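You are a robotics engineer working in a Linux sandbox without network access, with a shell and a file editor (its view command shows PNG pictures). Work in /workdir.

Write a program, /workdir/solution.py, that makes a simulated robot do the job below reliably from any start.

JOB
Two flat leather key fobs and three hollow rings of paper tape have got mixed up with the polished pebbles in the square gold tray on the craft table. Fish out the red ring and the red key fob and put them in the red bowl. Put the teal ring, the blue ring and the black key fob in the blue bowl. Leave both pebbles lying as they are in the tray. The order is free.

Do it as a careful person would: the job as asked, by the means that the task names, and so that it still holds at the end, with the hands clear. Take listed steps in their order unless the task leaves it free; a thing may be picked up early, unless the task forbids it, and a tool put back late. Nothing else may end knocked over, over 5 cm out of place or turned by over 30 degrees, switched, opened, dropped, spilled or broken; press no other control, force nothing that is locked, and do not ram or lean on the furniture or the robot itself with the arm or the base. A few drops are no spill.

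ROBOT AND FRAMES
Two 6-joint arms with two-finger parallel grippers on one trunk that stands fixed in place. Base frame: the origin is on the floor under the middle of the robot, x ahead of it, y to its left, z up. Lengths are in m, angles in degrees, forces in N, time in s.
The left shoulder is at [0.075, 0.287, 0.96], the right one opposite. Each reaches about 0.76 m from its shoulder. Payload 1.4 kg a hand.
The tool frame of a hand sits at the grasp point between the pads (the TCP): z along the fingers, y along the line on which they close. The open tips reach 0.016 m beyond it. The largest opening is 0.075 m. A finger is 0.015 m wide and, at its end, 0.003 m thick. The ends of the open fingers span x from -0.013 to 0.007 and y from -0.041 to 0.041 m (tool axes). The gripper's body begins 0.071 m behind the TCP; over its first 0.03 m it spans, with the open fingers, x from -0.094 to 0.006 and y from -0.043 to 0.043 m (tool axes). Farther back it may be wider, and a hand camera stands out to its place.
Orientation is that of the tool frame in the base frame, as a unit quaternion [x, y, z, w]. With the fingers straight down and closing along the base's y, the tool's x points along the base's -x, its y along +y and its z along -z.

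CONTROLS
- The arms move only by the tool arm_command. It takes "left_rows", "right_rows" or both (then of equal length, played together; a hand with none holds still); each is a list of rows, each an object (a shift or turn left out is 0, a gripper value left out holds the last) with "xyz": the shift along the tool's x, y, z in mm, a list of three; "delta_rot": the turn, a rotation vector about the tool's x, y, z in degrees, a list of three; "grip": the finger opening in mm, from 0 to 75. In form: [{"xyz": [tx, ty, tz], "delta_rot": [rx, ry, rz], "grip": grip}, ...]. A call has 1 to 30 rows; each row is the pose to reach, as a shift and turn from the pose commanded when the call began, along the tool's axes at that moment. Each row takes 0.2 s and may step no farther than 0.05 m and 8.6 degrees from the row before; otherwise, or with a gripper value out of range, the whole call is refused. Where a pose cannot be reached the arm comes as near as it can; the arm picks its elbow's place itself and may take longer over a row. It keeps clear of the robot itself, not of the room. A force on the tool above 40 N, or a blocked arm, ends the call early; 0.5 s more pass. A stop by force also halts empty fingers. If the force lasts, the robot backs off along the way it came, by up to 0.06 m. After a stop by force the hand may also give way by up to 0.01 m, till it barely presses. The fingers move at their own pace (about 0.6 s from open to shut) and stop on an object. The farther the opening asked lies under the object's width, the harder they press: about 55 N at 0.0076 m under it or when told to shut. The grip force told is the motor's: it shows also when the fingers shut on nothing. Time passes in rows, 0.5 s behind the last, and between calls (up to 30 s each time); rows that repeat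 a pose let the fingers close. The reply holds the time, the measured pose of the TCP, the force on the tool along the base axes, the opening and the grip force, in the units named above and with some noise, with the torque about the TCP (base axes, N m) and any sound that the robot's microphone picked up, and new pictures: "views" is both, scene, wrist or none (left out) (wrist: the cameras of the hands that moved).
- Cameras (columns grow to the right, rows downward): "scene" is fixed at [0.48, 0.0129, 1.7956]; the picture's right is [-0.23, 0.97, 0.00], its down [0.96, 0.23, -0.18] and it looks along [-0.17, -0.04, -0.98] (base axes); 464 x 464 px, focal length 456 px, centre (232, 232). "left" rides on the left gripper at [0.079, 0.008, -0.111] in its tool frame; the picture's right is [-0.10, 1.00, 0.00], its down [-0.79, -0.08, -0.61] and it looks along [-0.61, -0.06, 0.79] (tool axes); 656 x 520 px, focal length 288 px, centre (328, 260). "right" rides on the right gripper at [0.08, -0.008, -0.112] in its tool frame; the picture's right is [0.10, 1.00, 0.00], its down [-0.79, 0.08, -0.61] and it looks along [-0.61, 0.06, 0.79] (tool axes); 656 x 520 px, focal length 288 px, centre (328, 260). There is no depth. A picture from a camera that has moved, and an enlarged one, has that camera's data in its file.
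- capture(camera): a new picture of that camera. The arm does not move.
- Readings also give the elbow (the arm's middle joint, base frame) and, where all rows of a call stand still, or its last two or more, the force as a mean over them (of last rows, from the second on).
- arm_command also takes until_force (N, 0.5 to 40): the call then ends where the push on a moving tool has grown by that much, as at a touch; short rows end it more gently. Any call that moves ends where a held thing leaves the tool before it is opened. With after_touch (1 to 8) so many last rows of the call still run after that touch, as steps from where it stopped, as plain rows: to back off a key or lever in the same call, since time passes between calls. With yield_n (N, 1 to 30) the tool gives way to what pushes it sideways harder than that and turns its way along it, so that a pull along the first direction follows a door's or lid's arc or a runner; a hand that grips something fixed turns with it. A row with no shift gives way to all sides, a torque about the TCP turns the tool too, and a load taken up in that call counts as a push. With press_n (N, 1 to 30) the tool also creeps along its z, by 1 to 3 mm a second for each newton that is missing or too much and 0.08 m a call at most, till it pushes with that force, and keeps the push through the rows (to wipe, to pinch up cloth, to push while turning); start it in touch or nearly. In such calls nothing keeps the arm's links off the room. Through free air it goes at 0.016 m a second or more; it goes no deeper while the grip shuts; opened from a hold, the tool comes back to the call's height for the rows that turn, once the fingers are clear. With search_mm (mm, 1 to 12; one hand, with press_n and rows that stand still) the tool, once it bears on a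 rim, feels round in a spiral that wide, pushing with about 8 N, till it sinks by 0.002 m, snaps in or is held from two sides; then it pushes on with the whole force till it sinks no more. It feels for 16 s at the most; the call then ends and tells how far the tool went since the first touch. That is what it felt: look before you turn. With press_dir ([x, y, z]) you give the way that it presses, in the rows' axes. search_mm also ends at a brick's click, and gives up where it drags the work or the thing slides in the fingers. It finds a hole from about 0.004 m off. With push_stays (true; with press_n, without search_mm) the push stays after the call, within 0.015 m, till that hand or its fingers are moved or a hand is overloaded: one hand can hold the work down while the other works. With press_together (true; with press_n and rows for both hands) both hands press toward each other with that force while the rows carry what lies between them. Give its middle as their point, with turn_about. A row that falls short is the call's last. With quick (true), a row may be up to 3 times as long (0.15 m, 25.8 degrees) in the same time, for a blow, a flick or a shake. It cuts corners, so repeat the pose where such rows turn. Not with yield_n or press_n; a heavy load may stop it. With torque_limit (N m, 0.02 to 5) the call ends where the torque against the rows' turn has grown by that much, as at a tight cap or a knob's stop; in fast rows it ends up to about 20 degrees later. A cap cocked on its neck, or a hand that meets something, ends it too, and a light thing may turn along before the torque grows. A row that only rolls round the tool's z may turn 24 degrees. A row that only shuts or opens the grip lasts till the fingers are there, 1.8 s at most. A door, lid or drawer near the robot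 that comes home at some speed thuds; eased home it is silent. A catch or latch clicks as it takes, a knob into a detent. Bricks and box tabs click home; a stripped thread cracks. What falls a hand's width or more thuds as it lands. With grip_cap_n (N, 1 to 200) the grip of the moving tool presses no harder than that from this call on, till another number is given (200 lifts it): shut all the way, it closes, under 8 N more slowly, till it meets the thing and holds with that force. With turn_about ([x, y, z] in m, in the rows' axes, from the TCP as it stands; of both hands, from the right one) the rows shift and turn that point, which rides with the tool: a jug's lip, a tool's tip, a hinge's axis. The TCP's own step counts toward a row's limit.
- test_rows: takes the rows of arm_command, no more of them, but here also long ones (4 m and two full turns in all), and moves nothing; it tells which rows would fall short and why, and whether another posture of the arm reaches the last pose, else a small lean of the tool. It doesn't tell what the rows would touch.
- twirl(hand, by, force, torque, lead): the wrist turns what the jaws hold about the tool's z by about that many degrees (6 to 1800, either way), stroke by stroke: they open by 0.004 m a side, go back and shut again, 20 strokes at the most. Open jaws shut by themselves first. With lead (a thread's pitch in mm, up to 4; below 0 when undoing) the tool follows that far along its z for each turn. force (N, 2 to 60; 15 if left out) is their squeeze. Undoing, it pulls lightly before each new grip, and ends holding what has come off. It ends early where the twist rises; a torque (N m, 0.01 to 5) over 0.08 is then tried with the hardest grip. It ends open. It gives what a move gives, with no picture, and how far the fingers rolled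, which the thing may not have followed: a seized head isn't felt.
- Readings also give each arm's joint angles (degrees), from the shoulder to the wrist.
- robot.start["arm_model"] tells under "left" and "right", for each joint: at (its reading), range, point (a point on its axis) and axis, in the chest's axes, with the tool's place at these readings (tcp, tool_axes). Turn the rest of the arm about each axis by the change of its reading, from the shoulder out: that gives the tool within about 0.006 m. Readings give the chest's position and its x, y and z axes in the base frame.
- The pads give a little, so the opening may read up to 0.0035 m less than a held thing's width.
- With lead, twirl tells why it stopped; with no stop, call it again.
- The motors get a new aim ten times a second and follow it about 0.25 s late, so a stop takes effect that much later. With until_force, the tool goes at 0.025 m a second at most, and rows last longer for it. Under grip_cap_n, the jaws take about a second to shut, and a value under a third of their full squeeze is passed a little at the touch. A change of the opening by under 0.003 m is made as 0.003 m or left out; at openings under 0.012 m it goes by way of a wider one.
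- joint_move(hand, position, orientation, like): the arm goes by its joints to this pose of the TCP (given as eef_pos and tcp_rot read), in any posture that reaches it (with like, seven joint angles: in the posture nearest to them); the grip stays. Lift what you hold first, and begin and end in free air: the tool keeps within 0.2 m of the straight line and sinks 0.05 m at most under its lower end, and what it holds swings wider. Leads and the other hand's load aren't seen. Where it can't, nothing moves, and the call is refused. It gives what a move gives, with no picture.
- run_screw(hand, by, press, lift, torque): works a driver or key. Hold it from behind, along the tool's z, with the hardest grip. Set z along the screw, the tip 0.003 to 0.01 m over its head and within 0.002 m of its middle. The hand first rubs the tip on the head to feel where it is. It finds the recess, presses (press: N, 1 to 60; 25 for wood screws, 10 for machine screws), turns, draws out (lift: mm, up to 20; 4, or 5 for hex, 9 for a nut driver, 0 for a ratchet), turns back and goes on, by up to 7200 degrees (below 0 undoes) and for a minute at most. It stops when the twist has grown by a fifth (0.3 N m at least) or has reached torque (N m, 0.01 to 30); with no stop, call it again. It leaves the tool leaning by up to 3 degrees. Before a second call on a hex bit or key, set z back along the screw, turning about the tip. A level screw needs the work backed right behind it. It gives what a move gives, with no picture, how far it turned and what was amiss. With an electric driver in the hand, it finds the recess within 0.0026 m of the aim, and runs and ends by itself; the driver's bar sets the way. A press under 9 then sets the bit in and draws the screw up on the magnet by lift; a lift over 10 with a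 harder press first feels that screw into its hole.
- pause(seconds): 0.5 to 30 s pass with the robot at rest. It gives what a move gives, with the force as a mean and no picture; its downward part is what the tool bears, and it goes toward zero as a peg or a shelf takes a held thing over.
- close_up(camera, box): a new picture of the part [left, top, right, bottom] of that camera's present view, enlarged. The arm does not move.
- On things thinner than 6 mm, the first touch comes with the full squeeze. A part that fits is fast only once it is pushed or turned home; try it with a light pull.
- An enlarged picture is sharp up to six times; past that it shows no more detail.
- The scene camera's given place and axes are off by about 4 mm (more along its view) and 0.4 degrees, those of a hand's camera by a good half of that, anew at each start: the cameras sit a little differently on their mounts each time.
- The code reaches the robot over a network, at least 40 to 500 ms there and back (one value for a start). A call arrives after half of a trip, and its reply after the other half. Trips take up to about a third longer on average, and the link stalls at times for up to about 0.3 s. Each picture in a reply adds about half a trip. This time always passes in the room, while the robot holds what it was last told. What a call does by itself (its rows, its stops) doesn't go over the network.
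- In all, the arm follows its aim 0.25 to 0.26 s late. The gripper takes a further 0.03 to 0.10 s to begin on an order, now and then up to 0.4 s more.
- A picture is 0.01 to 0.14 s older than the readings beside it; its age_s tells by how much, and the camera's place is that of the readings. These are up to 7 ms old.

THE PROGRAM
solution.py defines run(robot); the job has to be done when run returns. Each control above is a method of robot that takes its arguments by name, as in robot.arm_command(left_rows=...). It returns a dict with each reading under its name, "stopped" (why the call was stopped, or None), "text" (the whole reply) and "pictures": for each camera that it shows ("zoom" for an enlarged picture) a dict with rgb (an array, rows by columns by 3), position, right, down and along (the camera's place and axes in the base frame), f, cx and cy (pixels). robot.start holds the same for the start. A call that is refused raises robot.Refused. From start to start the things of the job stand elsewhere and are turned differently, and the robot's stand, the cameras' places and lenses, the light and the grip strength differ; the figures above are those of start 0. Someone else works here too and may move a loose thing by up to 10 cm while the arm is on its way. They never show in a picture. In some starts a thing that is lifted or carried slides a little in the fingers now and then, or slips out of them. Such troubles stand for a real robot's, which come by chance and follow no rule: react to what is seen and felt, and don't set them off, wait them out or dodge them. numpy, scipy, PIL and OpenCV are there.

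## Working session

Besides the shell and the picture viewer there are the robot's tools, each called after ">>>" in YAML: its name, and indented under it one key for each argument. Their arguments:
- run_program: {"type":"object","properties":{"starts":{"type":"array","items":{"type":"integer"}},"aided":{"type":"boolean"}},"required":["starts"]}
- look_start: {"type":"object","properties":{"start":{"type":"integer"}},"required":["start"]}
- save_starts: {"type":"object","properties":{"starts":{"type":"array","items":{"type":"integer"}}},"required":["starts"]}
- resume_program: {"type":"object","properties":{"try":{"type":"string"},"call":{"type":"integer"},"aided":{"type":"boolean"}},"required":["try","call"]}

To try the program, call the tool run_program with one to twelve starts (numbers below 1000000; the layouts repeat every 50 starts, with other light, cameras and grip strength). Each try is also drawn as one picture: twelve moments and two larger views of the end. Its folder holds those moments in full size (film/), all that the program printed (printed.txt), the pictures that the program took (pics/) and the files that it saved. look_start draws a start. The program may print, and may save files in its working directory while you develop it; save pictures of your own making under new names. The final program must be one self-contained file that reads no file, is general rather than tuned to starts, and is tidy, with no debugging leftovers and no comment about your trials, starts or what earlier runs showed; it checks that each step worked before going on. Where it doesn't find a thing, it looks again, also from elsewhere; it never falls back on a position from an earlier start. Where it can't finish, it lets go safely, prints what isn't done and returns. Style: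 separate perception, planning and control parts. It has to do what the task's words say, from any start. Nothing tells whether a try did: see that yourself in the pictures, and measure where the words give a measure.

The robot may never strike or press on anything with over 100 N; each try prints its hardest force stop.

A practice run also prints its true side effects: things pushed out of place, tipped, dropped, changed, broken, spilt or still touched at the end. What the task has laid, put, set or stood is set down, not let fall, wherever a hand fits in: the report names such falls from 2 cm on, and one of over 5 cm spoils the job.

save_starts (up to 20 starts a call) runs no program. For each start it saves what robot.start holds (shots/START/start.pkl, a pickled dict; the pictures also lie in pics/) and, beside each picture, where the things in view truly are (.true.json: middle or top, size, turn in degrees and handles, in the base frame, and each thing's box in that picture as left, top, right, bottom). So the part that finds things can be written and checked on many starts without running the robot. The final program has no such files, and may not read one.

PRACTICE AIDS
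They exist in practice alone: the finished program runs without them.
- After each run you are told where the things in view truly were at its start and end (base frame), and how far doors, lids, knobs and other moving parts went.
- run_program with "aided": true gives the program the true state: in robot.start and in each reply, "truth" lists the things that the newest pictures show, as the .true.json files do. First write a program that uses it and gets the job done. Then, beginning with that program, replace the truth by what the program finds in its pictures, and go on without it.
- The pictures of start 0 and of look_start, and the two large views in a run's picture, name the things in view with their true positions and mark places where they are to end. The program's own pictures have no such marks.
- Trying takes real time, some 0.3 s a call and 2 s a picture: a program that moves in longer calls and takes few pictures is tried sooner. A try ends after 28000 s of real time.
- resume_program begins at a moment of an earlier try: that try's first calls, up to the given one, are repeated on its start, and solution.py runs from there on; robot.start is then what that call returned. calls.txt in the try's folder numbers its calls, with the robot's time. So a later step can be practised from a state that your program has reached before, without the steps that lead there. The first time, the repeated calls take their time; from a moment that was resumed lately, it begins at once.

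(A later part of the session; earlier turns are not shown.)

```bash
cd /workdir; cat > solution.py <<'EOF'
import numpy as np, pickle, time
from scipy.spatial.transform import Rotation as Rot

LOG=[]
def rec(tag,r):
    LOG.append((tag,r)); 
    return r
def pose(r,h): return np.array(r[h+'_eef_pos']), Rot.from_quat(r[h+'_tcp_rot'])
DOWN=Rot.from_quat([0,1,0,0])
def rows_to(p0,R0,p1,R1,grip=None,step=0.03,hold=1):
    d=R0.inv().apply(p1-p0); rv=(R0.inv()*R1).as_rotvec(degrees=True)
    n=int(max(1,np.ceil(np.linalg.norm(d)/step),np.ceil(np.linalg.norm(rv)/7)))
    rows=[dict(xyz=list(d*1000*k/n),delta_rot=list(rv*k/n)) for k in range(1,n+1)]
    rows+= [dict(rows[-1]) for _ in range(hold)]
    if grip is not None:
        for r in rows: r['grip']=grip
    return rows
class H:
    def __init__(s,robot): s.robot=robot; s.r=robot.start
    def go(s,h,p,R=DOWN,views='none',tag='',grip=None,**kw):
        p0,R0=pose(s.r,h)
        s.r=rec(tag,s.robot.arm_command(**{h+'_rows':rows_to(p0,R0,np.array(p),R,grip)},views=views,**kw))
        p1,R1=pose(s.r,h)
        print(tag,h,'t',s.r['clock'],'err mm',np.round((p1-p)*1000,1),'rot',np.round((R1*R.inv()).as_rotvec(degrees=True),2),'F',s.r[h+'_force'],s.r['stopped'])
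def run(robot):
    print([a for a in dir(robot) if not a.startswith('_')])
    a=H(robot)
    rec('start',robot.start)
    tr={ (t['name'],i):t for i,t in enumerate(robot.start['truth'])} if isinstance(robot.start['truth'],list) else robot.start['truth']
    print(str(tr)[:600])
    for h,sg in (('left',1),('right',-1)):
        a.go(h,[0.28,sg*0.36,1.03],tag='park')
    print(a.r['text'])
    r=rec('scene',robot.capture(camera='scene'))
    print(r['text']); print(r.keys())
    r=rec('zoom',robot.close_up(camera='scene',box=[150,210,310,370]))
    print(r['text']); print({k:(v if k!='rgb' else v.shape) for k,v in r['pictures']['zoom'].items()})
    for h,sg in (('left',1),('right',-1)):
        for z in (0.98,0.90,0.85):
            a.go(h,[0.405,sg*0.065,z],tag='h')
            a.go(h,[0.405,sg*0.065,z],tag='h2',views='wrist')
        r=rec('zoom',robot.close_up(camera=h,box=[228,160,428,360]))
        print({k:(v if k!='rgb' else v.shape) for k,v in r['pictures']['zoom'].items()})
        a.go(h,[0.405,sg*0.065,0.92],tag='up')
        Rz=Rot.from_euler('z',90*sg,degrees=True)
        for ang in (90,-90):
            R=Rot.from_euler('z',ang,degrees=True)*DOWN
            p0,R0=pose(a.r,h)
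            print(ang,robot.test_rows(**{h+'_rows':rows_to(p0,R0,p0,R)})['text'])
            a.go(h,[0.405,sg*0.065,0.92],R,tag='rot%d'%ang)
            a.go(h,[0.405,sg*0.065,0.88],R,tag='rot%d'%ang,views='both')
            print(a.r[h+'_joint angles'])
            a.go(h,[0.405,sg*0.065,0.92],R,tag='rot%d'%ang)
            a.go(h,[0.405,sg*0.065,0.92],tag='rot0')
        a.go(h,[0.405,sg*0.065,0.92],tag='shut',grip=0,views='wrist')
        a.go(h,[0.405,sg*0.065,0.92],tag='g50',grip=50,views='wrist')
        a.go(h,[0.28,sg*0.36,1.03],tag='park',grip=75)
    pickle.dump(LOG,open('log.pkl','wb'))
EOF
```

```text
(no output)
```

>>> run_program:
  starts: [0]
  aided: true

```text
start 0: the program ran to its end; ended at 89 s after 46 calls; force stops 0; side effects: none; picture: runs/002_start0/film.png
truly, at the start (base frame, m): paper tape roll middle [0.475, -0.05, 0.812], turned 90.0 degrees; cat bowl middle [0.359, -0.287, 0.82], turned -4.0 degrees; paper tape roll middle [0.475, 0.055, 0.812], turned 90.0 degrees; cat bowl middle [0.494, 0.244, 0.82], turned 0.0 degrees; paper tape roll middle [0.36, 0.0, 0.812], turned 90.0 degrees; leather key fob middle [0.405, 0.065, 0.806], turned -180.0 degrees; leather key fob middle [0.405, -0.065, 0.806], turned -180.0 degrees; gold tray middle [0.425, 0.0, 0.822], turned 90.0 degrees; polished pebble middle [0.44, 0.002, 0.813], turned 180.0 degrees; polished pebble middle [0.515, 0.003, 0.813], turned 90.0 degrees; resin pendant mould middle [0.62, 0.06, 0.808], turned 90.0 degrees; felt flower middle [0.61, -0.19, 0.804], turned 90.0 degrees; resin pendant mould middle [0.62, -0.01, 0.808], turned 90.0 degrees
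truly, at the end (base frame, m): paper tape roll middle [0.475, -0.05, 0.812], turned 90.0 degrees; cat bowl middle [0.359, -0.287, 0.82], turned -4.0 degrees; paper tape roll middle [0.475, 0.055, 0.812], turned 90.0 degrees; cat bowl middle [0.494, 0.244, 0.82], turned 0.0 degrees; paper tape roll middle [0.36, 0.0, 0.812], turned 90.0 degrees; leather key fob middle [0.405, 0.065, 0.806], turned -180.0 degrees; leather key fob middle [0.405, -0.065, 0.806], turned -180.0 degrees; badge blank middle [0.63, 0.38, 0.802], turned 90.0 degrees; badge blank middle [0.63, 0.32, 0.802], turned 90.0 degrees; leather key fob middle [0.63, -0.28, 0.802], turned 90.0 degrees; badge blank middle [0.63, 0.44, 0.802], turned 90.0 degrees; felt flower middle [0.61, -0.19, 0.804], turned 90.0 degrees; thread spool middle [0.63, 0.53, 0.826], turned 90.0 degrees; gold tray middle [0.425, 0.0, 0.822], turned 90.0 degrees; wooden heart plaque middle [0.645, 0.22, 0.804], turned 90.0 degrees; polished pebble middle [0.44, 0.002, 0.813], turned 180.0 degrees
[38.9, 41.1, 0.0, 70.6, 67.4, 89.9, -51.2]
rot-90 left t 37.4 err mm [-3.   2.4 -6.7] rot [ 0.32  0.49 -0.16] F [0.9, -0.3, -2.0] None
rot0 left t 41.1 err mm [-0.2 -2.4  3.4] rot [ 0.   -0.11 -0.69] F [4.8, -4.2, 1.2] None
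shut left t 42.4 err mm [-0.1 -0.5  0.2] rot [0.11 0.   0.23] F [5.5, -4.0, 0.7] None
g50 left t 44.7 err mm [-0.8  0.1 -0.1] rot [0.23 0.23 0.23] F [-3.6, -0.2, -2.3] None
park left t 48.3 err mm [-1.1  1.9 -4.5] rot [-0.23  0.    0.23] F [-0.3, -0.7, -1.1] None
h right t 51.2 err mm [-15.5 -35.6   8.7] rot [ 0.8  -0.8   0.46] F [-6.9, -3.7, -3.4] None
h2 right t 52.3 err mm [-12.4 -27.8   4. ] rot [ 0.8  -0.69  0.34] F [-9.3, -6.7, -4.1] None
h right t 54.2 err mm [0.9 1.8 4.4] rot [ 0.23 -0.46 -0.46] F [-2.4, -2.8, 1.1] None
h2 right t 55.4 err mm [-0.8  0.4 -2. ] rot [-0.23  0.23 -0.11] F [-3.8, -3.2, 0.8] None
h right t 57.1 err mm [0.7 0.9 2.3] rot [ 0.23 -0.34  0.23] F [0.3, 0.1, 1.5] None
h2 right t 58.4 err mm [ 0.1 -0.5 -0.9] rot [ 0.   -0.11  0.11] F [0.2, -1.1, 2.6] None
{'position': array([ 0.3248, -0.072 ,  0.9614]), 'right': array([-0.0994,  0.995 , -0.0011]), 'down': array([0.7867, 0.0792, 0.6123]), 'along': array([ 0.6093,  0.06  , -0.7907]), 'f': 747.9, 'cx': 328.0, 'cy': 260.0, 'age_s': 0.112, 'rgb': (520, 656, 3)}
up right t 60.9 err mm [ -3.1  -2.5 -13.8] rot [-1.15  1.6   0.11] F [-0.4, 0.3, -1.9] None
90 every row is in reach
rot90 right t 64.9 err mm [ 3.4 -1.   3.6] rot [ 0.24 -0.41 -0.81] F [5.7, 4.0, 1.0] None
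rot90 right t 66.4 err mm [2.3 2.4 8.1] rot [ 0.65 -0.97  0.16] F [1.5, 0.9, 1.6] None
[39.1, 40.6, 0.0, 70.4, 67.8, 90.1, -51.1]
rot90 right t 68.3 err mm [-2.9 -1.2 -5.3] rot [-0.57  0.57  0.32] F [-3.3, -3.1, -1.9] None
rot0 right t 72.0 err mm [ 0.1  1.  -4.2] rot [0.   0.46 0.69] F [4.5, 3.4, 0.9] None
-90 every row is in reach
rot-90 right t 76.2 err mm [ 1.8 -1.1  1.9] rot [0.08 0.24 0.97] F [2.0, 1.3, 0.3] None
rot-90 right t 77.4 err mm [ 2.1 -1.1 16.3] rot [ 0.73 -0.57  0.97] F [1.8, 1.6, 0.5] None
[28.5, 28.6, 0.0, 87.9, 62.6, 89.7, 117.6]
rot-90 right t 78.9 err mm [ -2.2  -3.7 -19.5] rot [-0.    0.65  0.97] F [-1.0, 0.1, -2.6] None
rot0 right t 82.6 err mm [ 3.3 -1.8  8.7] rot [ 0.46 -1.03 -0.92] F [-4.8, -3.3, -1.8] None
shut right t 83.9 err mm [ 2.1 -0.4  0.2] rot [ 0.23 -0.23  0.34] F [-4.9, -1.8, -0.1] None
g50 right t 85.4 err mm [-1.  -0.2  0. ] rot [-0.23  0.34  0.11] F [-1.4, -1.7, -0.3] None
park right t 89.1 err mm [-1.1  0.1 -5.6] rot [-0.57  1.26  0.  ] F [-0.1, 1.5, -2.4] None
```

```bash
cd /workdir; ls -R runs/002_start0 | head -80; cat runs/002_start0/printed.txt | head -90; head -20 runs/002_start0/calls.txt
```

```text
runs/002_start0:
calls.txt
film
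film.png
log.pkl
pics
printed.txt
solution.py

runs/002_start0/film:
00_0s.png
01_6s.png
02_13s.png
03_25s.png
04_30s.png
05_41s.png
06_48s.png
07_61s.png
08_66s.png
09_77s.png
10_83s.png
11_89s.png

runs/002_start0/pics:
000_left.json
000_left.png
000_right.json
000_right.png
000_scene.json
000_scene.png
004_scene.json
004_scene.png
005_zoom.json
005_zoom.png
007_left.json
007_left.png
010_left.json
010_left.png
012_left.json
012_left.png
013_zoom.json
013_zoom.png
018_left.json
018_left.png
018_scene.json
018_scene.png
024_left.json
024_left.png
024_scene.json
024_scene.png
028_left.json
028_left.png
029_left.json
029_left.png
033_right.json
033_right.png
036_right.json
036_right.png
038_right.json
038_right.png
039_zoom.json
039_zoom.png
044_right.json
044_right.png
044_scene.json
044_scene.png
050_right.json
050_right.png
050_scene.json
050_scene.png
054_right.json
054_right.png
055_right.json
055_right.png
['Refused', 'start']
{('paper tape roll', 0): {'name': 'paper tape roll', 'centre': [0.475, -0.05, 0.812], 'size': [0.044, 0.044, 0.016], 'yaw': 90.0, 'tilt': 0, 'foot_top_z': [0.804, 0.82]}, ('cat bowl', 1): {'name': 'cat bowl', 'centre': [0.359, -0.287, 0.82], 'size': [0.12, 0.117, 0.041], 'yaw': -4.0, 'tilt': 0, 'foot_top_z': [0.8, 0.841]}, ('paper tape roll', 2): {'name': 'paper tape roll', 'centre': [0.475, 0.055, 0.812], 'size': [0.044, 0.044, 0.016], 'yaw': 90.0, 'tilt': 0, 'foot_top_z': [0.804, 0.82]}, ('cat bowl', 3): {'name': 'cat bowl', 'centre': [0.494, 0.244, 0.82], 'size': [0.12, 0.117, 0.041], 'yaw'
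park left t 2.8 err mm [-1.   2.2  1.6] rot [0.34 0.23 0.11] F [-3.2, -1.7, -2.9] None
park right t 5.6 err mm [-3.6 -1.   0.2] rot [-0.34  0.11 -0.11] F [-2.4, 1.7, -1.5] None
clock: 5.6
left_eef_pos: [0.2792, 0.3621, 1.0316]
left_tcp_rot: [-0.001, 1.0, 0.003, -0.002]
left_force: [-3.1, -1.2, -2.5]
left_moment: [0.07, 0.04, 0.06]
left_finger_gap: 0.0749
left_gripper_force: 0.1
left_joint angles: [-13.1, 0.7, 0.0, 92.1, 87.3, 90.4, -13.0]
left_elbow: [0.0831, 0.3048, 1.2241]
right_eef_pos: [0.2764, -0.361, 1.0302]
right_tcp_rot: [0.001, 1.0, -0.003, -0.001]
right_force: [-2.4, 1.7, -1.5]
right_moment: [-0.05, 0.04, 0.01]
right_finger_gap: 0.0749
right_gripper_force: 0.0
right_joint angles: [-12.9, -0.1, 0.0, 93.3, 86.8, 90.4, -12.8]
right_elbow: [0.079, -0.3039, 1.224]
right joints allow a turn about the tool's z of: [130.0, -90.0]
chest position: [0.0001, -0.0001, 0.9599]
chest axes: [[1.0, 0.0, 0.0], [0.0, 1.0, 0.0], [0.0, 0.0, 1.0]]
taken
dict_keys(['stopped', 'text', 'taken', 'truth', 'pictures'])
2.90 times; it has an f, cx and cy of its own
{'position': array([0.48  , 0.0129, 1.7956]), 'right': array([-0.2316,  0.9728,  0.    ]), 'down': array([ 0.9574,  0.2279, -0.1774]), 'along': array([-0.1726, -0.0411, -0.9841]), 'f': 1322.3, 'cx': 237.8, 'cy': 63.8, 'age_s': 0.088, 'rgb': (464, 464, 3)}
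h left t 9.7 err mm [-16.6  34.7   9.3] rot [-0.8  -0.92 -0.11] F [-4.2, 2.0, -1.7] None
h2 left t 10.7 err mm [-12.4  27.6   3.2] rot [-0.8  -0.69 -0.11] F [-5.6, 3.4, -3.9] None
h left t 12.7 err mm [-0.2 -2.   6.1] rot [-0.46 -0.34 -0.23] F [0.2, 0.2, 1.4] None
h2 left t 13.9 err mm [-0.8 -0.4 -2. ] rot [0.   0.   0.23] F [-1.5, 2.0, -0.2] None
h left t 15.7 err mm [ 0.7 -1.4  0.2] rot [-0.11 -0.11  0.23] F [0.9, -0.2, 1.2] None
h2 left t 17.0 err mm [ 0.2 -0.2 -0.6] rot [ 0.11  0.11 -0.11] F [-2.2, 0.3, 1.3] None
{'position': array([0.3272, 0.0734, 0.9603]), 'right': array([9.920e-02, 9.951e-01, 8.000e-04]), 'down': array([ 0.7891, -0.0791,  0.6092]), 'along': array([ 0.6063, -0.0598, -0.793 ]), 'f': 747.9, 'cx': 328.0, 'cy': 260.0, 'age_s': 0.115, 'rgb': (520, 656, 3)}
up left t 19.4 err mm [ -3.2   1.7 -12.8] rot [ 1.15  1.72 -0.23] F [0.8, -0.7, -2.2] None
90 every row is in reach
rot90 left t 23.5 err mm [3.1 2.6 2.5] rot [-0.   -0.32 -0.81] F [2.7, -1.3, 0.2] None
rot90 left t 24.8 err mm [ 4.1  1.5 19.6] rot [-0.73 -1.38 -0.81] F [2.3, -1.0, 1.7] None
[28.5, 28.2, 0.0, 87.9, 62.4, 90.0, 117.7]
rot90 left t 26.2 err mm [  0.6   3.9 -14.3] rot [-0.08 -0.24 -0.81] F [-3.3, 2.1, -2.0] None
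rot0 left t 29.9 err mm [ 0.9 -0.7  3.5] rot [-0.46  0.    0.46] F [-6.1, 3.9, -1.9] None
-90 every row is in reach
rot-90 left t 34.0 err mm [-1.5  1.1 -7.6] rot [ 0.57  1.22 -0.  ] F [0.6, -0.9, -0.9] None
rot-90 left t 35.5 err mm [ 2.7 -2.   3.4] rot [-0.57 -0.57 -0.16] F [3.5, -2.5, 1.3] None
[38.9, 41.1, 0.0, 70.6, 67.4, 89.9, -51.2]
rot-90 left t 37.4 err mm [-3.   2.4 -6.7] rot [ 0.32  0.49 -0.16] F [0.9, -0.3, -2.0] None
rot0 left t 41.1 err mm [-0.2 -2.4  3.4] rot [ 0.   -0.11 -0.69] F [4.8, -4.2, 1.2] None
shut left t 42.4 err mm [-0.1 -0.5  0.2] rot [0.11 0.   0.23] F [5.5, -4.0, 0.7] None
g50 left t 44.7 err mm [-0.8  0.1 -0.1] rot [0.23 0.23 0.23] F [-3.6, -0.2, -2.3] None
park left t 48.3 err mm [-1.1  1.9 -4.5] rot [-0.23  0.    0.23] F [-0.3, -0.7, -1.1] None
h right t 51.2 err mm [-15.5 -35.6   8.7] rot [ 0.8  -0.8   0.46] F [-6.9, -3.7, -3.4] None
h2 right t 52.3 err mm [-12.4 -27.8   4. ] rot [ 0.8  -0.69  0.34] F [-9.3, -6.7, -4.1] None
h right t 54.2 err mm [0.9 1.8 4.4] rot [ 0.23 -0.46 -0.46] F [-2.4, -2.8, 1.1] None
h2 right t 55.4 err mm [-0.8  0.4 -2. ] rot [-0.23  0.23 -0.11] F [-3.8, -3.2, 0.8] None
h right t 57.1 err mm [0.7 0.9 2.3] rot [ 0.23 -0.34  0.23] F [0.3, 0.1, 1.5] None
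h2 right t 58.4 err mm [ 0.1 -0.5 -0.9] rot [ 0.   -0.11  0.11] F [0.2, -1.1, 2.6] None
{'position': array([ 0.3248, -0.072 ,  0.9614]), 'right': array([-0.0994,  0.995 , -0.0011]), 'down': array([0.7867, 0.0792, 0.6123]), 'along': array([ 0.6093,  0.06  , -0.7907]), 'f': 747.9, 'cx': 328.0, 'cy': 260.0, 'age_s': 0.112, 'rgb': (520, 656, 3)}
up right t 60.9 err mm [ -3.1  -2.5 -13.8] rot [-1.15  1.6   0.11] F [-0.4, 0.3, -1.9] None
90 every row is in reach
rot90 right t 64.9 err mm [ 3.4 -1.   3.6] rot [ 0.24 -0.41 -0.81] F [5.7, 4.0, 1.0] None
rot90 right t 66.4 err mm [2.3 2.4 8.1] rot [ 0.65 -0.97  0.16] F [1.5, 0.9, 1.6] None
[39.1, 40.6, 0.0, 70.4, 67.8, 90.1, -51.1]
rot90 right t 68.3 err mm [-2.9 -1.2 -5.3] rot [-0.57  0.57  0.32] F [-3.3, -3.1, -1.9] None
rot0 right t 72.0 err mm [ 0.1  1.  -4.2] rot [0.   0.46 0.69] F [4.5, 3.4, 0.9] None
-90 every row is in reach
rot-90 right t 76.2 err mm [ 1.8 -1.1  1.9] rot [0.08 0.24 0.97] F [2.0, 1.3, 0.3] None
rot-90 right t 77.4 err mm [ 2.1 -1.1 16.3] rot [ 0.73 -0.57  0.97] F [1.8, 1.6, 0.5] None
[28.5, 28.6, 0.0, 87.9, 62.6, 89.7, 117.6]
rot-90 right t 78.9 err mm [ -2.2  -3.7 -19.5] rot [-0.    0.65  0.97] F [-1.0, 0.1, -2.6] None
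rot0 right t 82.6 err mm [ 3.3 -1.8  8.7] rot [ 0.46 -1.03 -0.92] F [-4.8, -3.3, -1.8] None
shut right t 83.9 err mm [ 2.1 -0.4  0.2] rot [ 0.23 -0.23  0.34] F [-4.9, -1.8, -0.1] None
g50 right t 85.4 err mm [-1.  -0.2  0. ] rot [-0.23  0.34  0.11] F [-1.4, -1.7, -0.3] None
park right t 89.1 err mm [-1.1  0.1 -5.6] rot [-0.57  1.26  0.  ] F [-0.1, 1.5, -2.4] None
1 2.8 s arm_command
2 5.6 s arm_command
3 6.0 s capture
4 6.6 s close_up
5 9.7 s arm_command
6 10.7 s arm_command
7 12.7 s arm_command
8 13.9 s arm_command
9 15.7 s arm_command
10 17.0 s arm_command
11 17.5 s close_up
12 19.4 s arm_command
13 19.8 s test_rows
14 23.5 s arm_command
15 24.8 s arm_command
16 26.2 s arm_command
17 29.9 s arm_command
18 30.3 s test_rows
19 34.0 s arm_command
20 35.5 s arm_command
```

View /workdir/runs/002_start0/film.png

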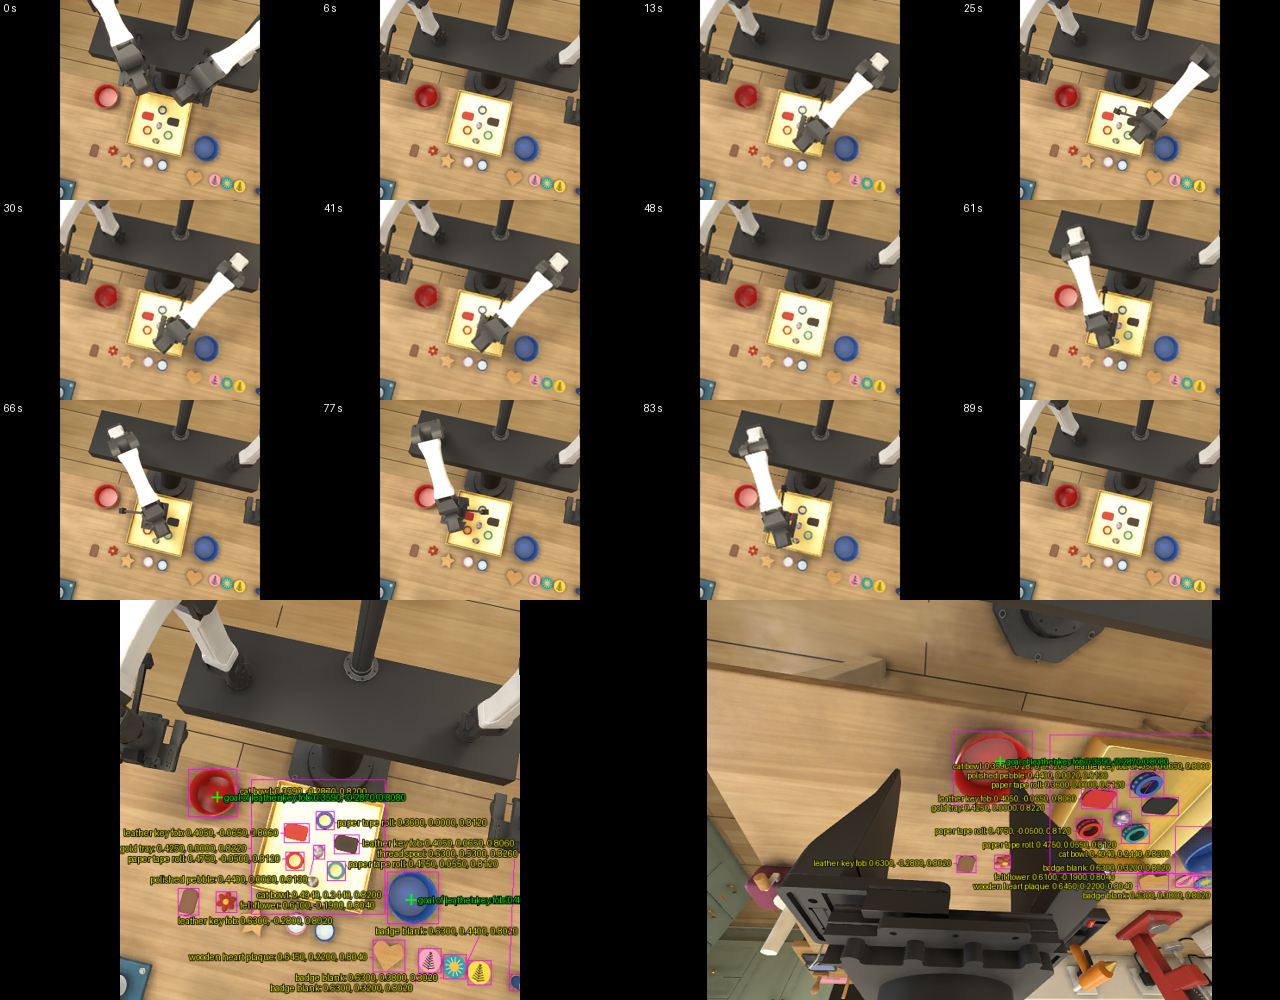

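```bash
cd /workdir; python3 -c "
import pickle
L=pickle.load(open('runs/002_start0/log.pkl','rb'))
for i in (5,6,7): print(L[i][0]); print(L[i][1]['text'])
print(L[6][1].keys()); print(L[6][1]['truth'][:2])
from PIL import Image
W=Image.new('RGB',(656*3,520*2))
for i,n in enumerate(['007_left','010_left','012_left','018_left','024_left','029_left']):
    W.paste(Image.open(f'runs/002_start0/pics/{n}.png'),(656*(i%3),520*(i//3)))
W.save('view/a.png')
W=Image.new('RGB',(656*3,520*2))
for i,n in enumerate(['005_zoom','013_zoom','028_left','039_zoom','044_right','054_right']):
    W.paste(Image.open(f'runs/002_start0/pics/{n}.png'),(656*(i%3),520*(i//3)))
W.save('view/b.png')
"
```

```text
h
clock: 9.7
left_eef_pos: [0.3884, 0.0997, 0.9893]
left_tcp_rot: [0.001, 1.0, -0.007, 0.008]
left_force: [-4.2, 2.0, -1.7]
left_moment: [-0.03, -0.04, -0.01]
left_finger_gap: 0.0749
left_gripper_force: 0.2
left_joint angles: [28.1, 35.1, 0.0, 56.3, 87.5, 89.7, 28.1]
left_elbow: [0.2109, 0.2191, 1.1759]
left hand out of reach, approached as far as the arm can: row 10 (row 10: joint 4 at its end (1 is at the shoulder); short by 0.01 m and 0.0 degrees)
right_eef_pos: [0.2766, -0.3611, 1.0303]
right_tcp_rot: [0.001, 1.0, -0.003, -0.001]
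right_force: [-2.5, 0.8, -2.1]
right_moment: [-0.06, 0.03, 0.0]
right_finger_gap: 0.0749
right_gripper_force: 0.1
right_joint angles: [-13.0, -0.1, 0.0, 93.3, 86.8, 90.4, -12.8]
right_elbow: [0.079, -0.3039, 1.224]
left joints allow a turn about the tool's z of: [10.0, -90.0]
chest position: [0.0001, -0.0001, 0.9599]
chest axes: [[1.0, 0.0, 0.0], [0.0, 1.0, 0.0], [0.0, 0.0, 1.0]]
h2
clock: 10.7
left_eef_pos: [0.3926, 0.0926, 0.9832]
left_tcp_rot: [0.001, 1.0, -0.007, 0.006]
left_force: [-5.6, 3.4, -3.9]
left_moment: [-0.01, 0.0, -0.04]
left_finger_gap: 0.0749
left_gripper_force: 0.1
left_joint angles: [28.7, 37.2, 0.0, 54.3, 87.5, 89.6, 28.6]
left_elbow: [0.2179, 0.2139, 1.1698]
left hand out of reach, approached as far as the arm can: row 1 (row 1: joint 4 at its end (1 is at the shoulder); short by 0.011 m and 1.0 degrees)
right_eef_pos: [0.2766, -0.3611, 1.0303]
right_tcp_rot: [0.001, 1.0, -0.003, -0.001]
right_force: [-1.8, 0.7, -1.3]
right_moment: [-0.04, 0.05, -0.04]
right_finger_gap: 0.0749
right_gripper_force: 0.0
right_joint angles: [-12.9, -0.1, 0.0, 93.3, 86.8, 90.4, -12.8]
right_elbow: [0.079, -0.3039, 1.224]
left joints allow a turn about the tool's z of: [10.0, -90.0]
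chest position: [0.0001, -0.0001, 0.9599]
chest axes: [[1.0, 0.0, 0.0], [0.0, 1.0, 0.0], [0.0, 0.0, 1.0]]
h
clock: 12.7
left_eef_pos: [0.4048, 0.063, 0.9061]
left_tcp_rot: [0.002, 1.0, -0.004, 0.003]
left_force: [0.2, 0.2, 1.4]
left_moment: [-0.01, 0.05, -0.07]
left_finger_gap: 0.0749
left_gripper_force: 0.0
left_joint angles: [31.3, 43.1, 0.0, 62.0, 74.2, 89.8, 31.1]
left_elbow: [0.2309, 0.1958, 1.153]
right_eef_pos: [0.2767, -0.3611, 1.0304]
right_tcp_rot: [0.001, 1.0, -0.003, -0.001]
right_force: [-2.4, 1.0, -1.7]
right_moment: [-0.05, 0.03, -0.02]
right_finger_gap: 0.0749
right_gripper_force: 0.1
right_joint angles: [-13.0, -0.1, 0.0, 93.2, 86.8, 90.4, -12.8]
right_elbow: [0.079, -0.3039, 1.224]
left joints allow a turn about the tool's z of: [150.0, -80.0]
chest position: [0.0001, -0.0001, 0.9599]
chest axes: [[1.0, 0.0, 0.0], [0.0, 1.0, 0.0], [0.0, 0.0, 1.0]]
dict_keys(['stopped', 'text', 'clock', 'left_eef_pos', 'left_tcp_rot', 'left_force', 'left_moment', 'left_finger_gap', 'left_gripper_force', 'left_joint angles', 'left_elbow', 'left hand out of reach, approached as far as the arm can', 'right_eef_pos', 'right_tcp_rot', 'right_force', 'right_moment', 'right_finger_gap', 'right_gripper_force', 'right_joint angles', 'right_elbow', "left joints allow a turn about the tool's z of", 'chest position', 'chest axes', 'truth', 'pictures'])
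[{'name': 'paper tape roll', 'centre': [0.475, -0.05, 0.812], 'size': [0.044, 0.044, 0.016], 'yaw': 90.0, 'tilt': 0, 'foot_top_z': [0.804, 0.82]}, {'name': 'cat bowl', 'centre': [0.359, -0.287, 0.82], 'size': [0.12, 0.117, 0.041], 'yaw': -4.0, 'tilt': 0, 'foot_top_z': [0.8, 0.841]}]
```

View /workdir/view/a.png

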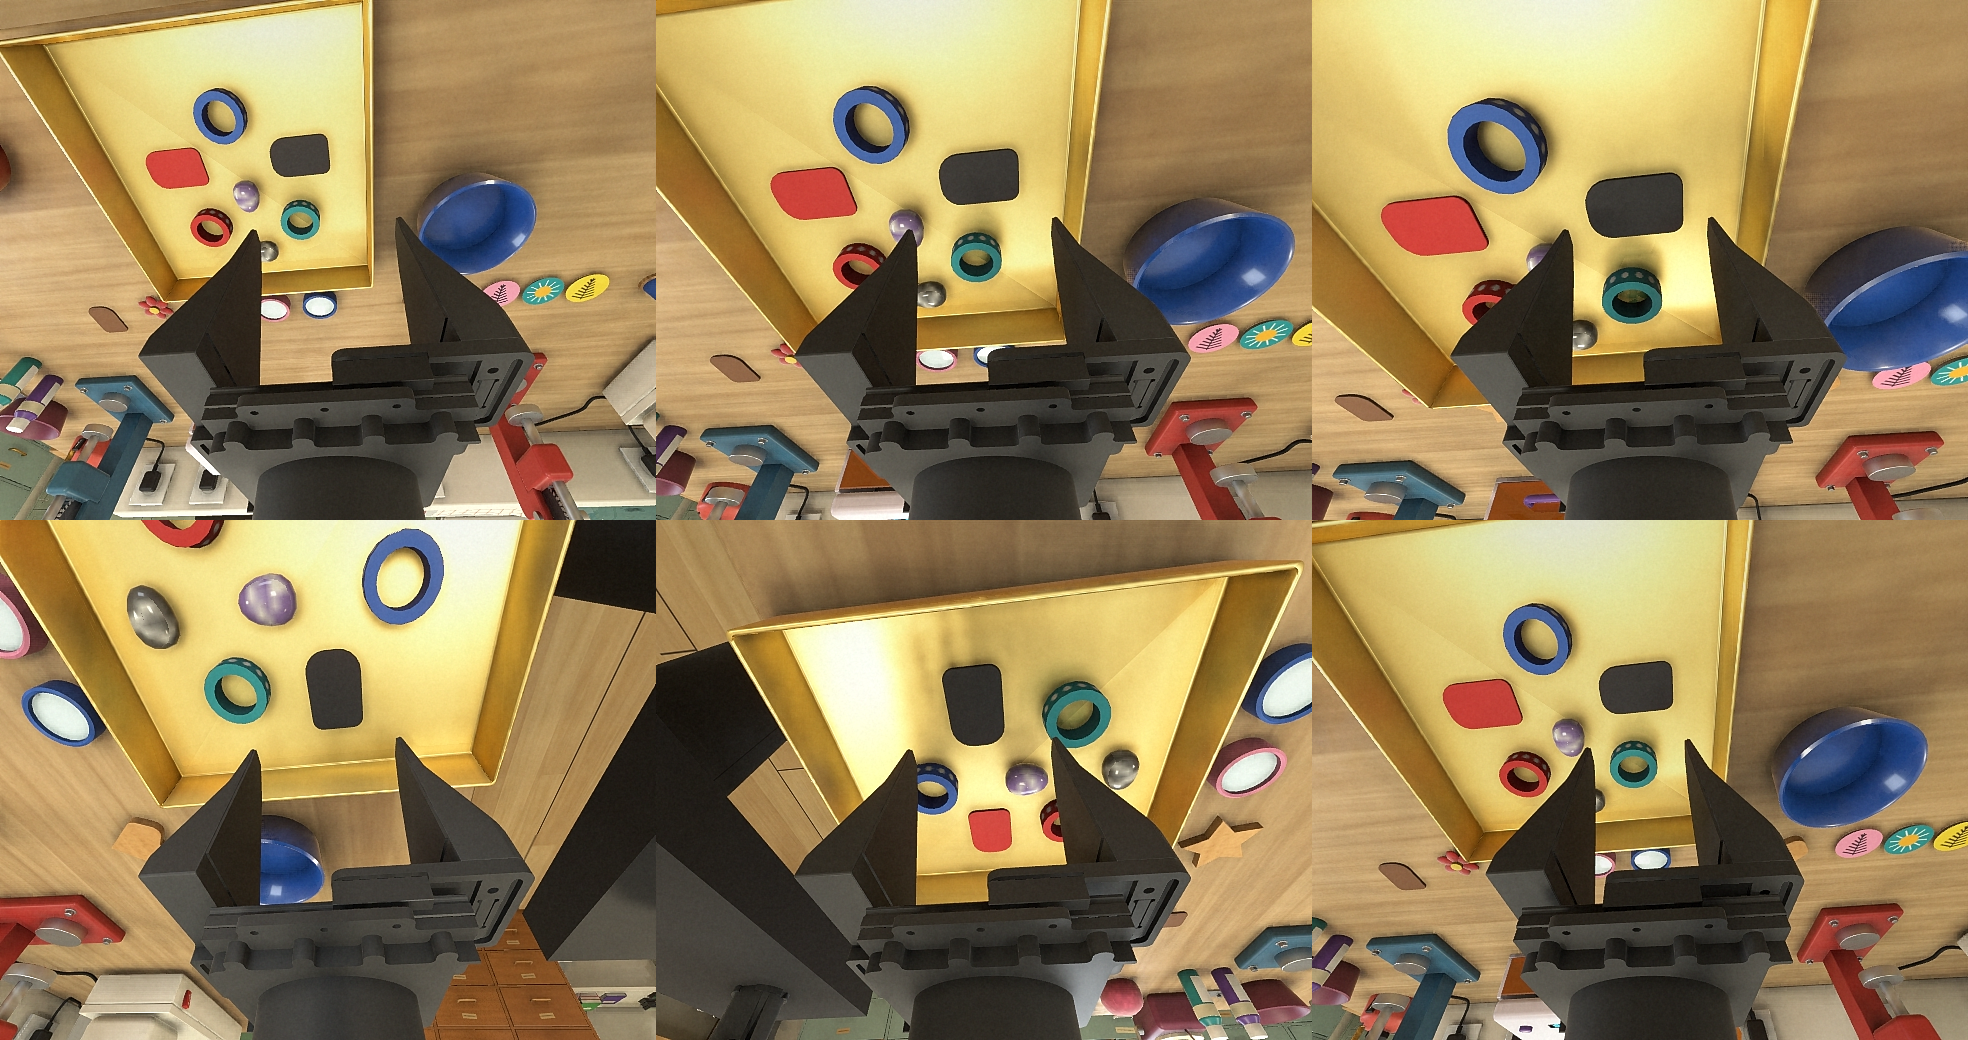

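View /workdir/view/b.png

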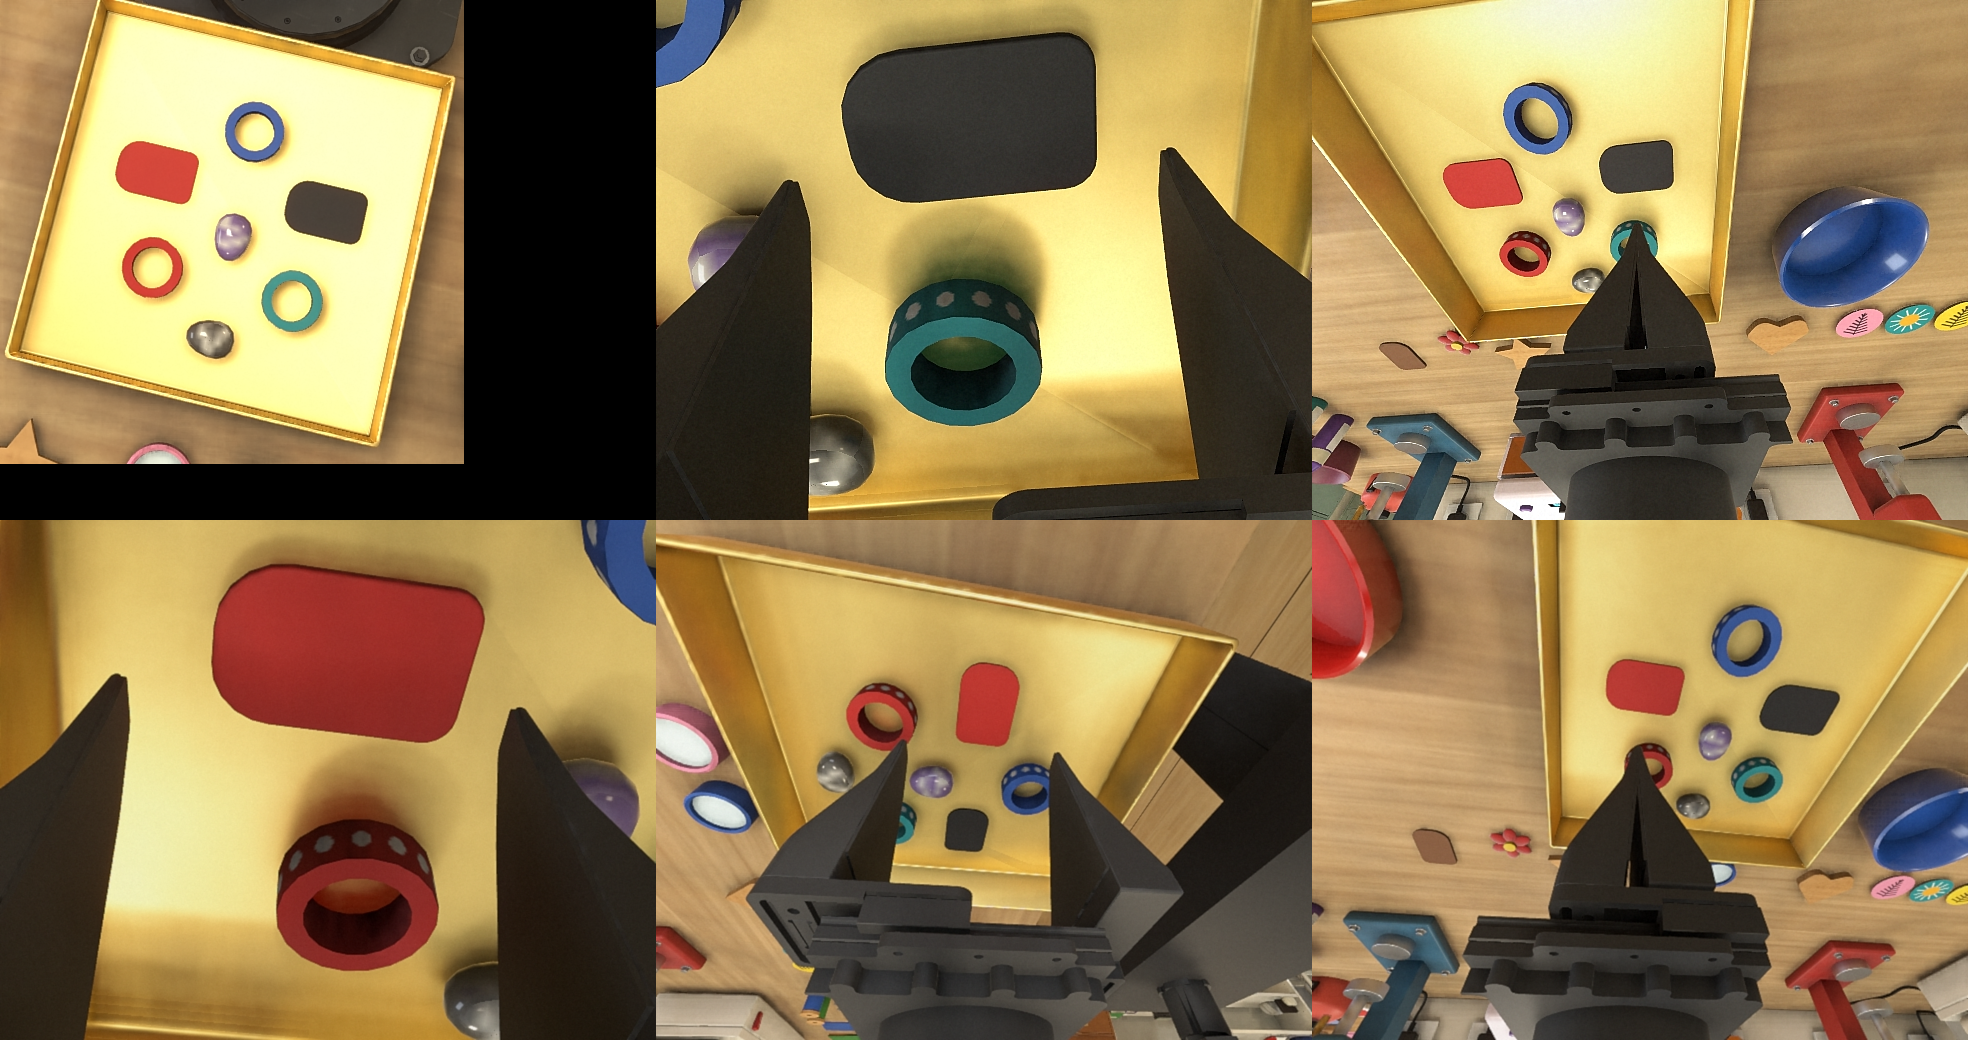

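```bash
cd /workdir; cat > colstat.py <<'EOF'
import json,pickle,numpy as np,cv2
names=['ringR','bowlR','ringT','bowlB','ringB','fobK','fobR']
def proj(p,X):
    d=np.asarray(X)-p['position']; z=d@p['along']
    return np.stack([p['cx']+p['f']*(d@p['right'])/z,p['cy']+p['f']*(d@p['down'])/z],-1)
tiles=[]
for i in range(20):
    s=pickle.load(open(f'shots/{i}/start.pkl','rb'))
    t=json.load(open(f'shots/{i}/pics/000_scene.true.json'))['things']
    p=s['pictures']['scene']; im=p['rgb']
    out=[]
    for n,th in zip(names,t):
        l,tp,r,b=th['box']; c=im[tp:b+1,l:r+1].reshape(-1,3).astype(float)
        R,G,B=c.T
        sc={'R':R-np.maximum(G,B),'T':np.minimum(G,B)-R,'B':B-np.maximum(R,G),'K':-c.sum(1)}[n[-1]]
        k=sc>=np.quantile(sc,0.85)
        out.append('%s %s'%(n,np.median(c[k],0).astype(int)))
    tr=[th for th in t if 'tray' in th['name']][0]
    u=proj(p,np.array(tr['centre'])+[0.09,0.09,-0.018]).astype(int)
    off=np.mean([proj(p,th['centre'])-[(th['box'][0]+th['box'][2])/2,(th['box'][1]+th['box'][3])/2] for th in t[:7]],0)
    print(i,' '.join(out),'tray',im[u[1],u[0]],'off',off.round(1))
# wrist pictures
for b in (0,10):
    W=np.zeros((260*4,328*5,3),np.uint8)
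    for i in range(10):
        s=pickle.load(open(f'shots/{b+i}/start.pkl','rb'))
        for j,c in enumerate(('left','right')):
            k=2*(i//5)+j
            W[260*k:260*k+260,328*(i%5):328*(i%5)+328]=cv2.resize(s['pictures'][c]['rgb'],(328,260),interpolation=cv2.INTER_AREA)
    cv2.imwrite(f'view/w{b}.png',W[...,::-1])
EOF
python3 colstat.py
```

```text
0 ringR [224  92  55] bowlR [202  38  28] ringT [116 167 140] bowlB [ 49  89 160] ringB [ 93 100 134] fobK [86 71 48] fobR [248  89  70] tray [254 255 236] off [1.3 2.5]
1 ringR [222  97  69] bowlR [188  37  30] ringT [105 164 152] bowlB [ 46  86 160] ringB [ 87 107 165] fobK [80 71 49] fobR [215  79  66] tray [253 254 254] off [5.1 1.7]
2 ringR [177  72  55] bowlR [150  27  24] ringT [ 80 135 134] bowlB [ 37  71 143] ringB [ 79  96 150] fobK [62 57 46] fobR [194  68  67] tray [242 233 166] off [ 1.8 -2.8]
3 ringR [193  75  62] bowlR [141  26  22] ringT [ 81 153 150] bowlB [ 33  69 138] ringB [ 76  99 149] fobK [44 38 13] fobR [199  71  65] tray [235 237 166] off [-3.1  1. ]
4 ringR [200  81  50] bowlR [187  37  29] ringT [103 156 140] bowlB [ 41  77 145] ringB [100 107 142] fobK [83 72 54] fobR [225  81  68] tray [246 243 209] off [2.3 1.7]
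5 ringR [208  84  57] bowlR [180  39  32] ringT [106 165 151] bowlB [ 43  80 155] ringB [101 109 149] fobK [82 71 54] fobR [234  82  72] tray [251 250 202] off [ 2.  -4.9]
6 ringR [205  84  59] bowlR [191  40  34] ringT [ 97 157 150] bowlB [ 41  81 160] ringB [101 114 163] fobK [81 73 59] fobR [226  84  74] tray [251 255 216] off [-1.2 -2.9]
7 ringR [214  77  63] bowlR [193  41  34] ringT [ 83 155 152] bowlB [ 42  79 154] ringB [ 86 105 165] fobK [69 58 31] fobR [220  72  67] tray [255 245 162] off [-0.4 -1. ]
8 ringR [213  89  71] bowlR [157  76  70] ringT [ 97 165 159] bowlB [ 70  89 143] ringB [ 97 117 174] fobK [76 67 51] fobR [237  80  75] tray [254 255 174] off [0.5 0.1]
9 ringR [169  76  49] bowlR [164  33  29] ringT [ 89 148 141] bowlB [ 37  79 164] ringB [ 73  91 142] fobK [58 55 34] fobR [181  62  60] tray [255 255 200] off [2.3 2.1]
10 ringR [210  81  67] bowlR [170  32  25] ringT [ 92 156 149] bowlB [ 37  69 130] ringB [ 91 110 164] fobK [60 47 17] fobR [222  75  66] tray [253 246 163] off [1.8 3.2]
11 ringR [214  82  55] bowlR [185  35  27] ringT [102 153 138] bowlB [ 43  79 151] ringB [108 109 147] fobK [87 72 54] fobR [234  78  67] tray [255 255 197] off [-4.  -1.6]
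12 ringR [185  75  59] bowlR [171  39  36] ringT [ 86 152 152] bowlB [ 37  72 146] ringB [ 86 109 170] fobK [69 66 54] fobR [207  76  71] tray [244 252 202] off [1.  2.8]
13 ringR [186  84  54] bowlR [118  24  18] ringT [105 142 121] bowlB [ 37  70 132] ringB [104 107 138] fobK [86 74 52] fobR [208  80  61] tray [255 255 248] off [-4.4 -2.2]
14 ringR [212  84  60] bowlR [192  41  32] ringT [ 97 158 147] bowlB [ 44  84 161] ringB [ 99 112 157] fobK [80 71 51] fobR [227  82  70] tray [249 254 195] off [3.5 2.6]
15 ringR [196  80  60] bowlR [136  28  24] ringT [ 89 143 134] bowlB [ 34  66 130] ringB [ 98 114 167] fobK [74 66 39] fobR [213  79  70] tray [253 253 211] off [1.  1.7]
16 ringR [196  87  66] bowlR [148  27  23] ringT [ 98 155 149] bowlB [ 40  78 153] ringB [ 97 118 174] fobK [78 73 57] fobR [219  82  76] tray [247 248 241] off [-2.3 -2. ]
17 ringR [230  89  72] bowlR [212  53  46] ringT [102 177 171] bowlB [ 49  92 174] ringB [104 127 187] fobK [83 76 51] fobR [236  89  76] tray [253 253 242] off [2.8 0. ]
18 ringR [187  82  60] bowlR [149  30  25] ringT [ 89 146 140] bowlB [ 35  71 143] ringB [ 97 113 163] fobK [73 68 46] fobR [193  80  65] tray [228 250 248] off [-0.9  3. ]
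19 ringR [203  74  62] bowlR [152  29  24] ringT [ 85 160 156] bowlB [ 42  80 154] ringB [ 92 118 181] fobK [65 56 39] fobR [216  73  66] tray [245 235 162] off [-2.9  0.9]
```

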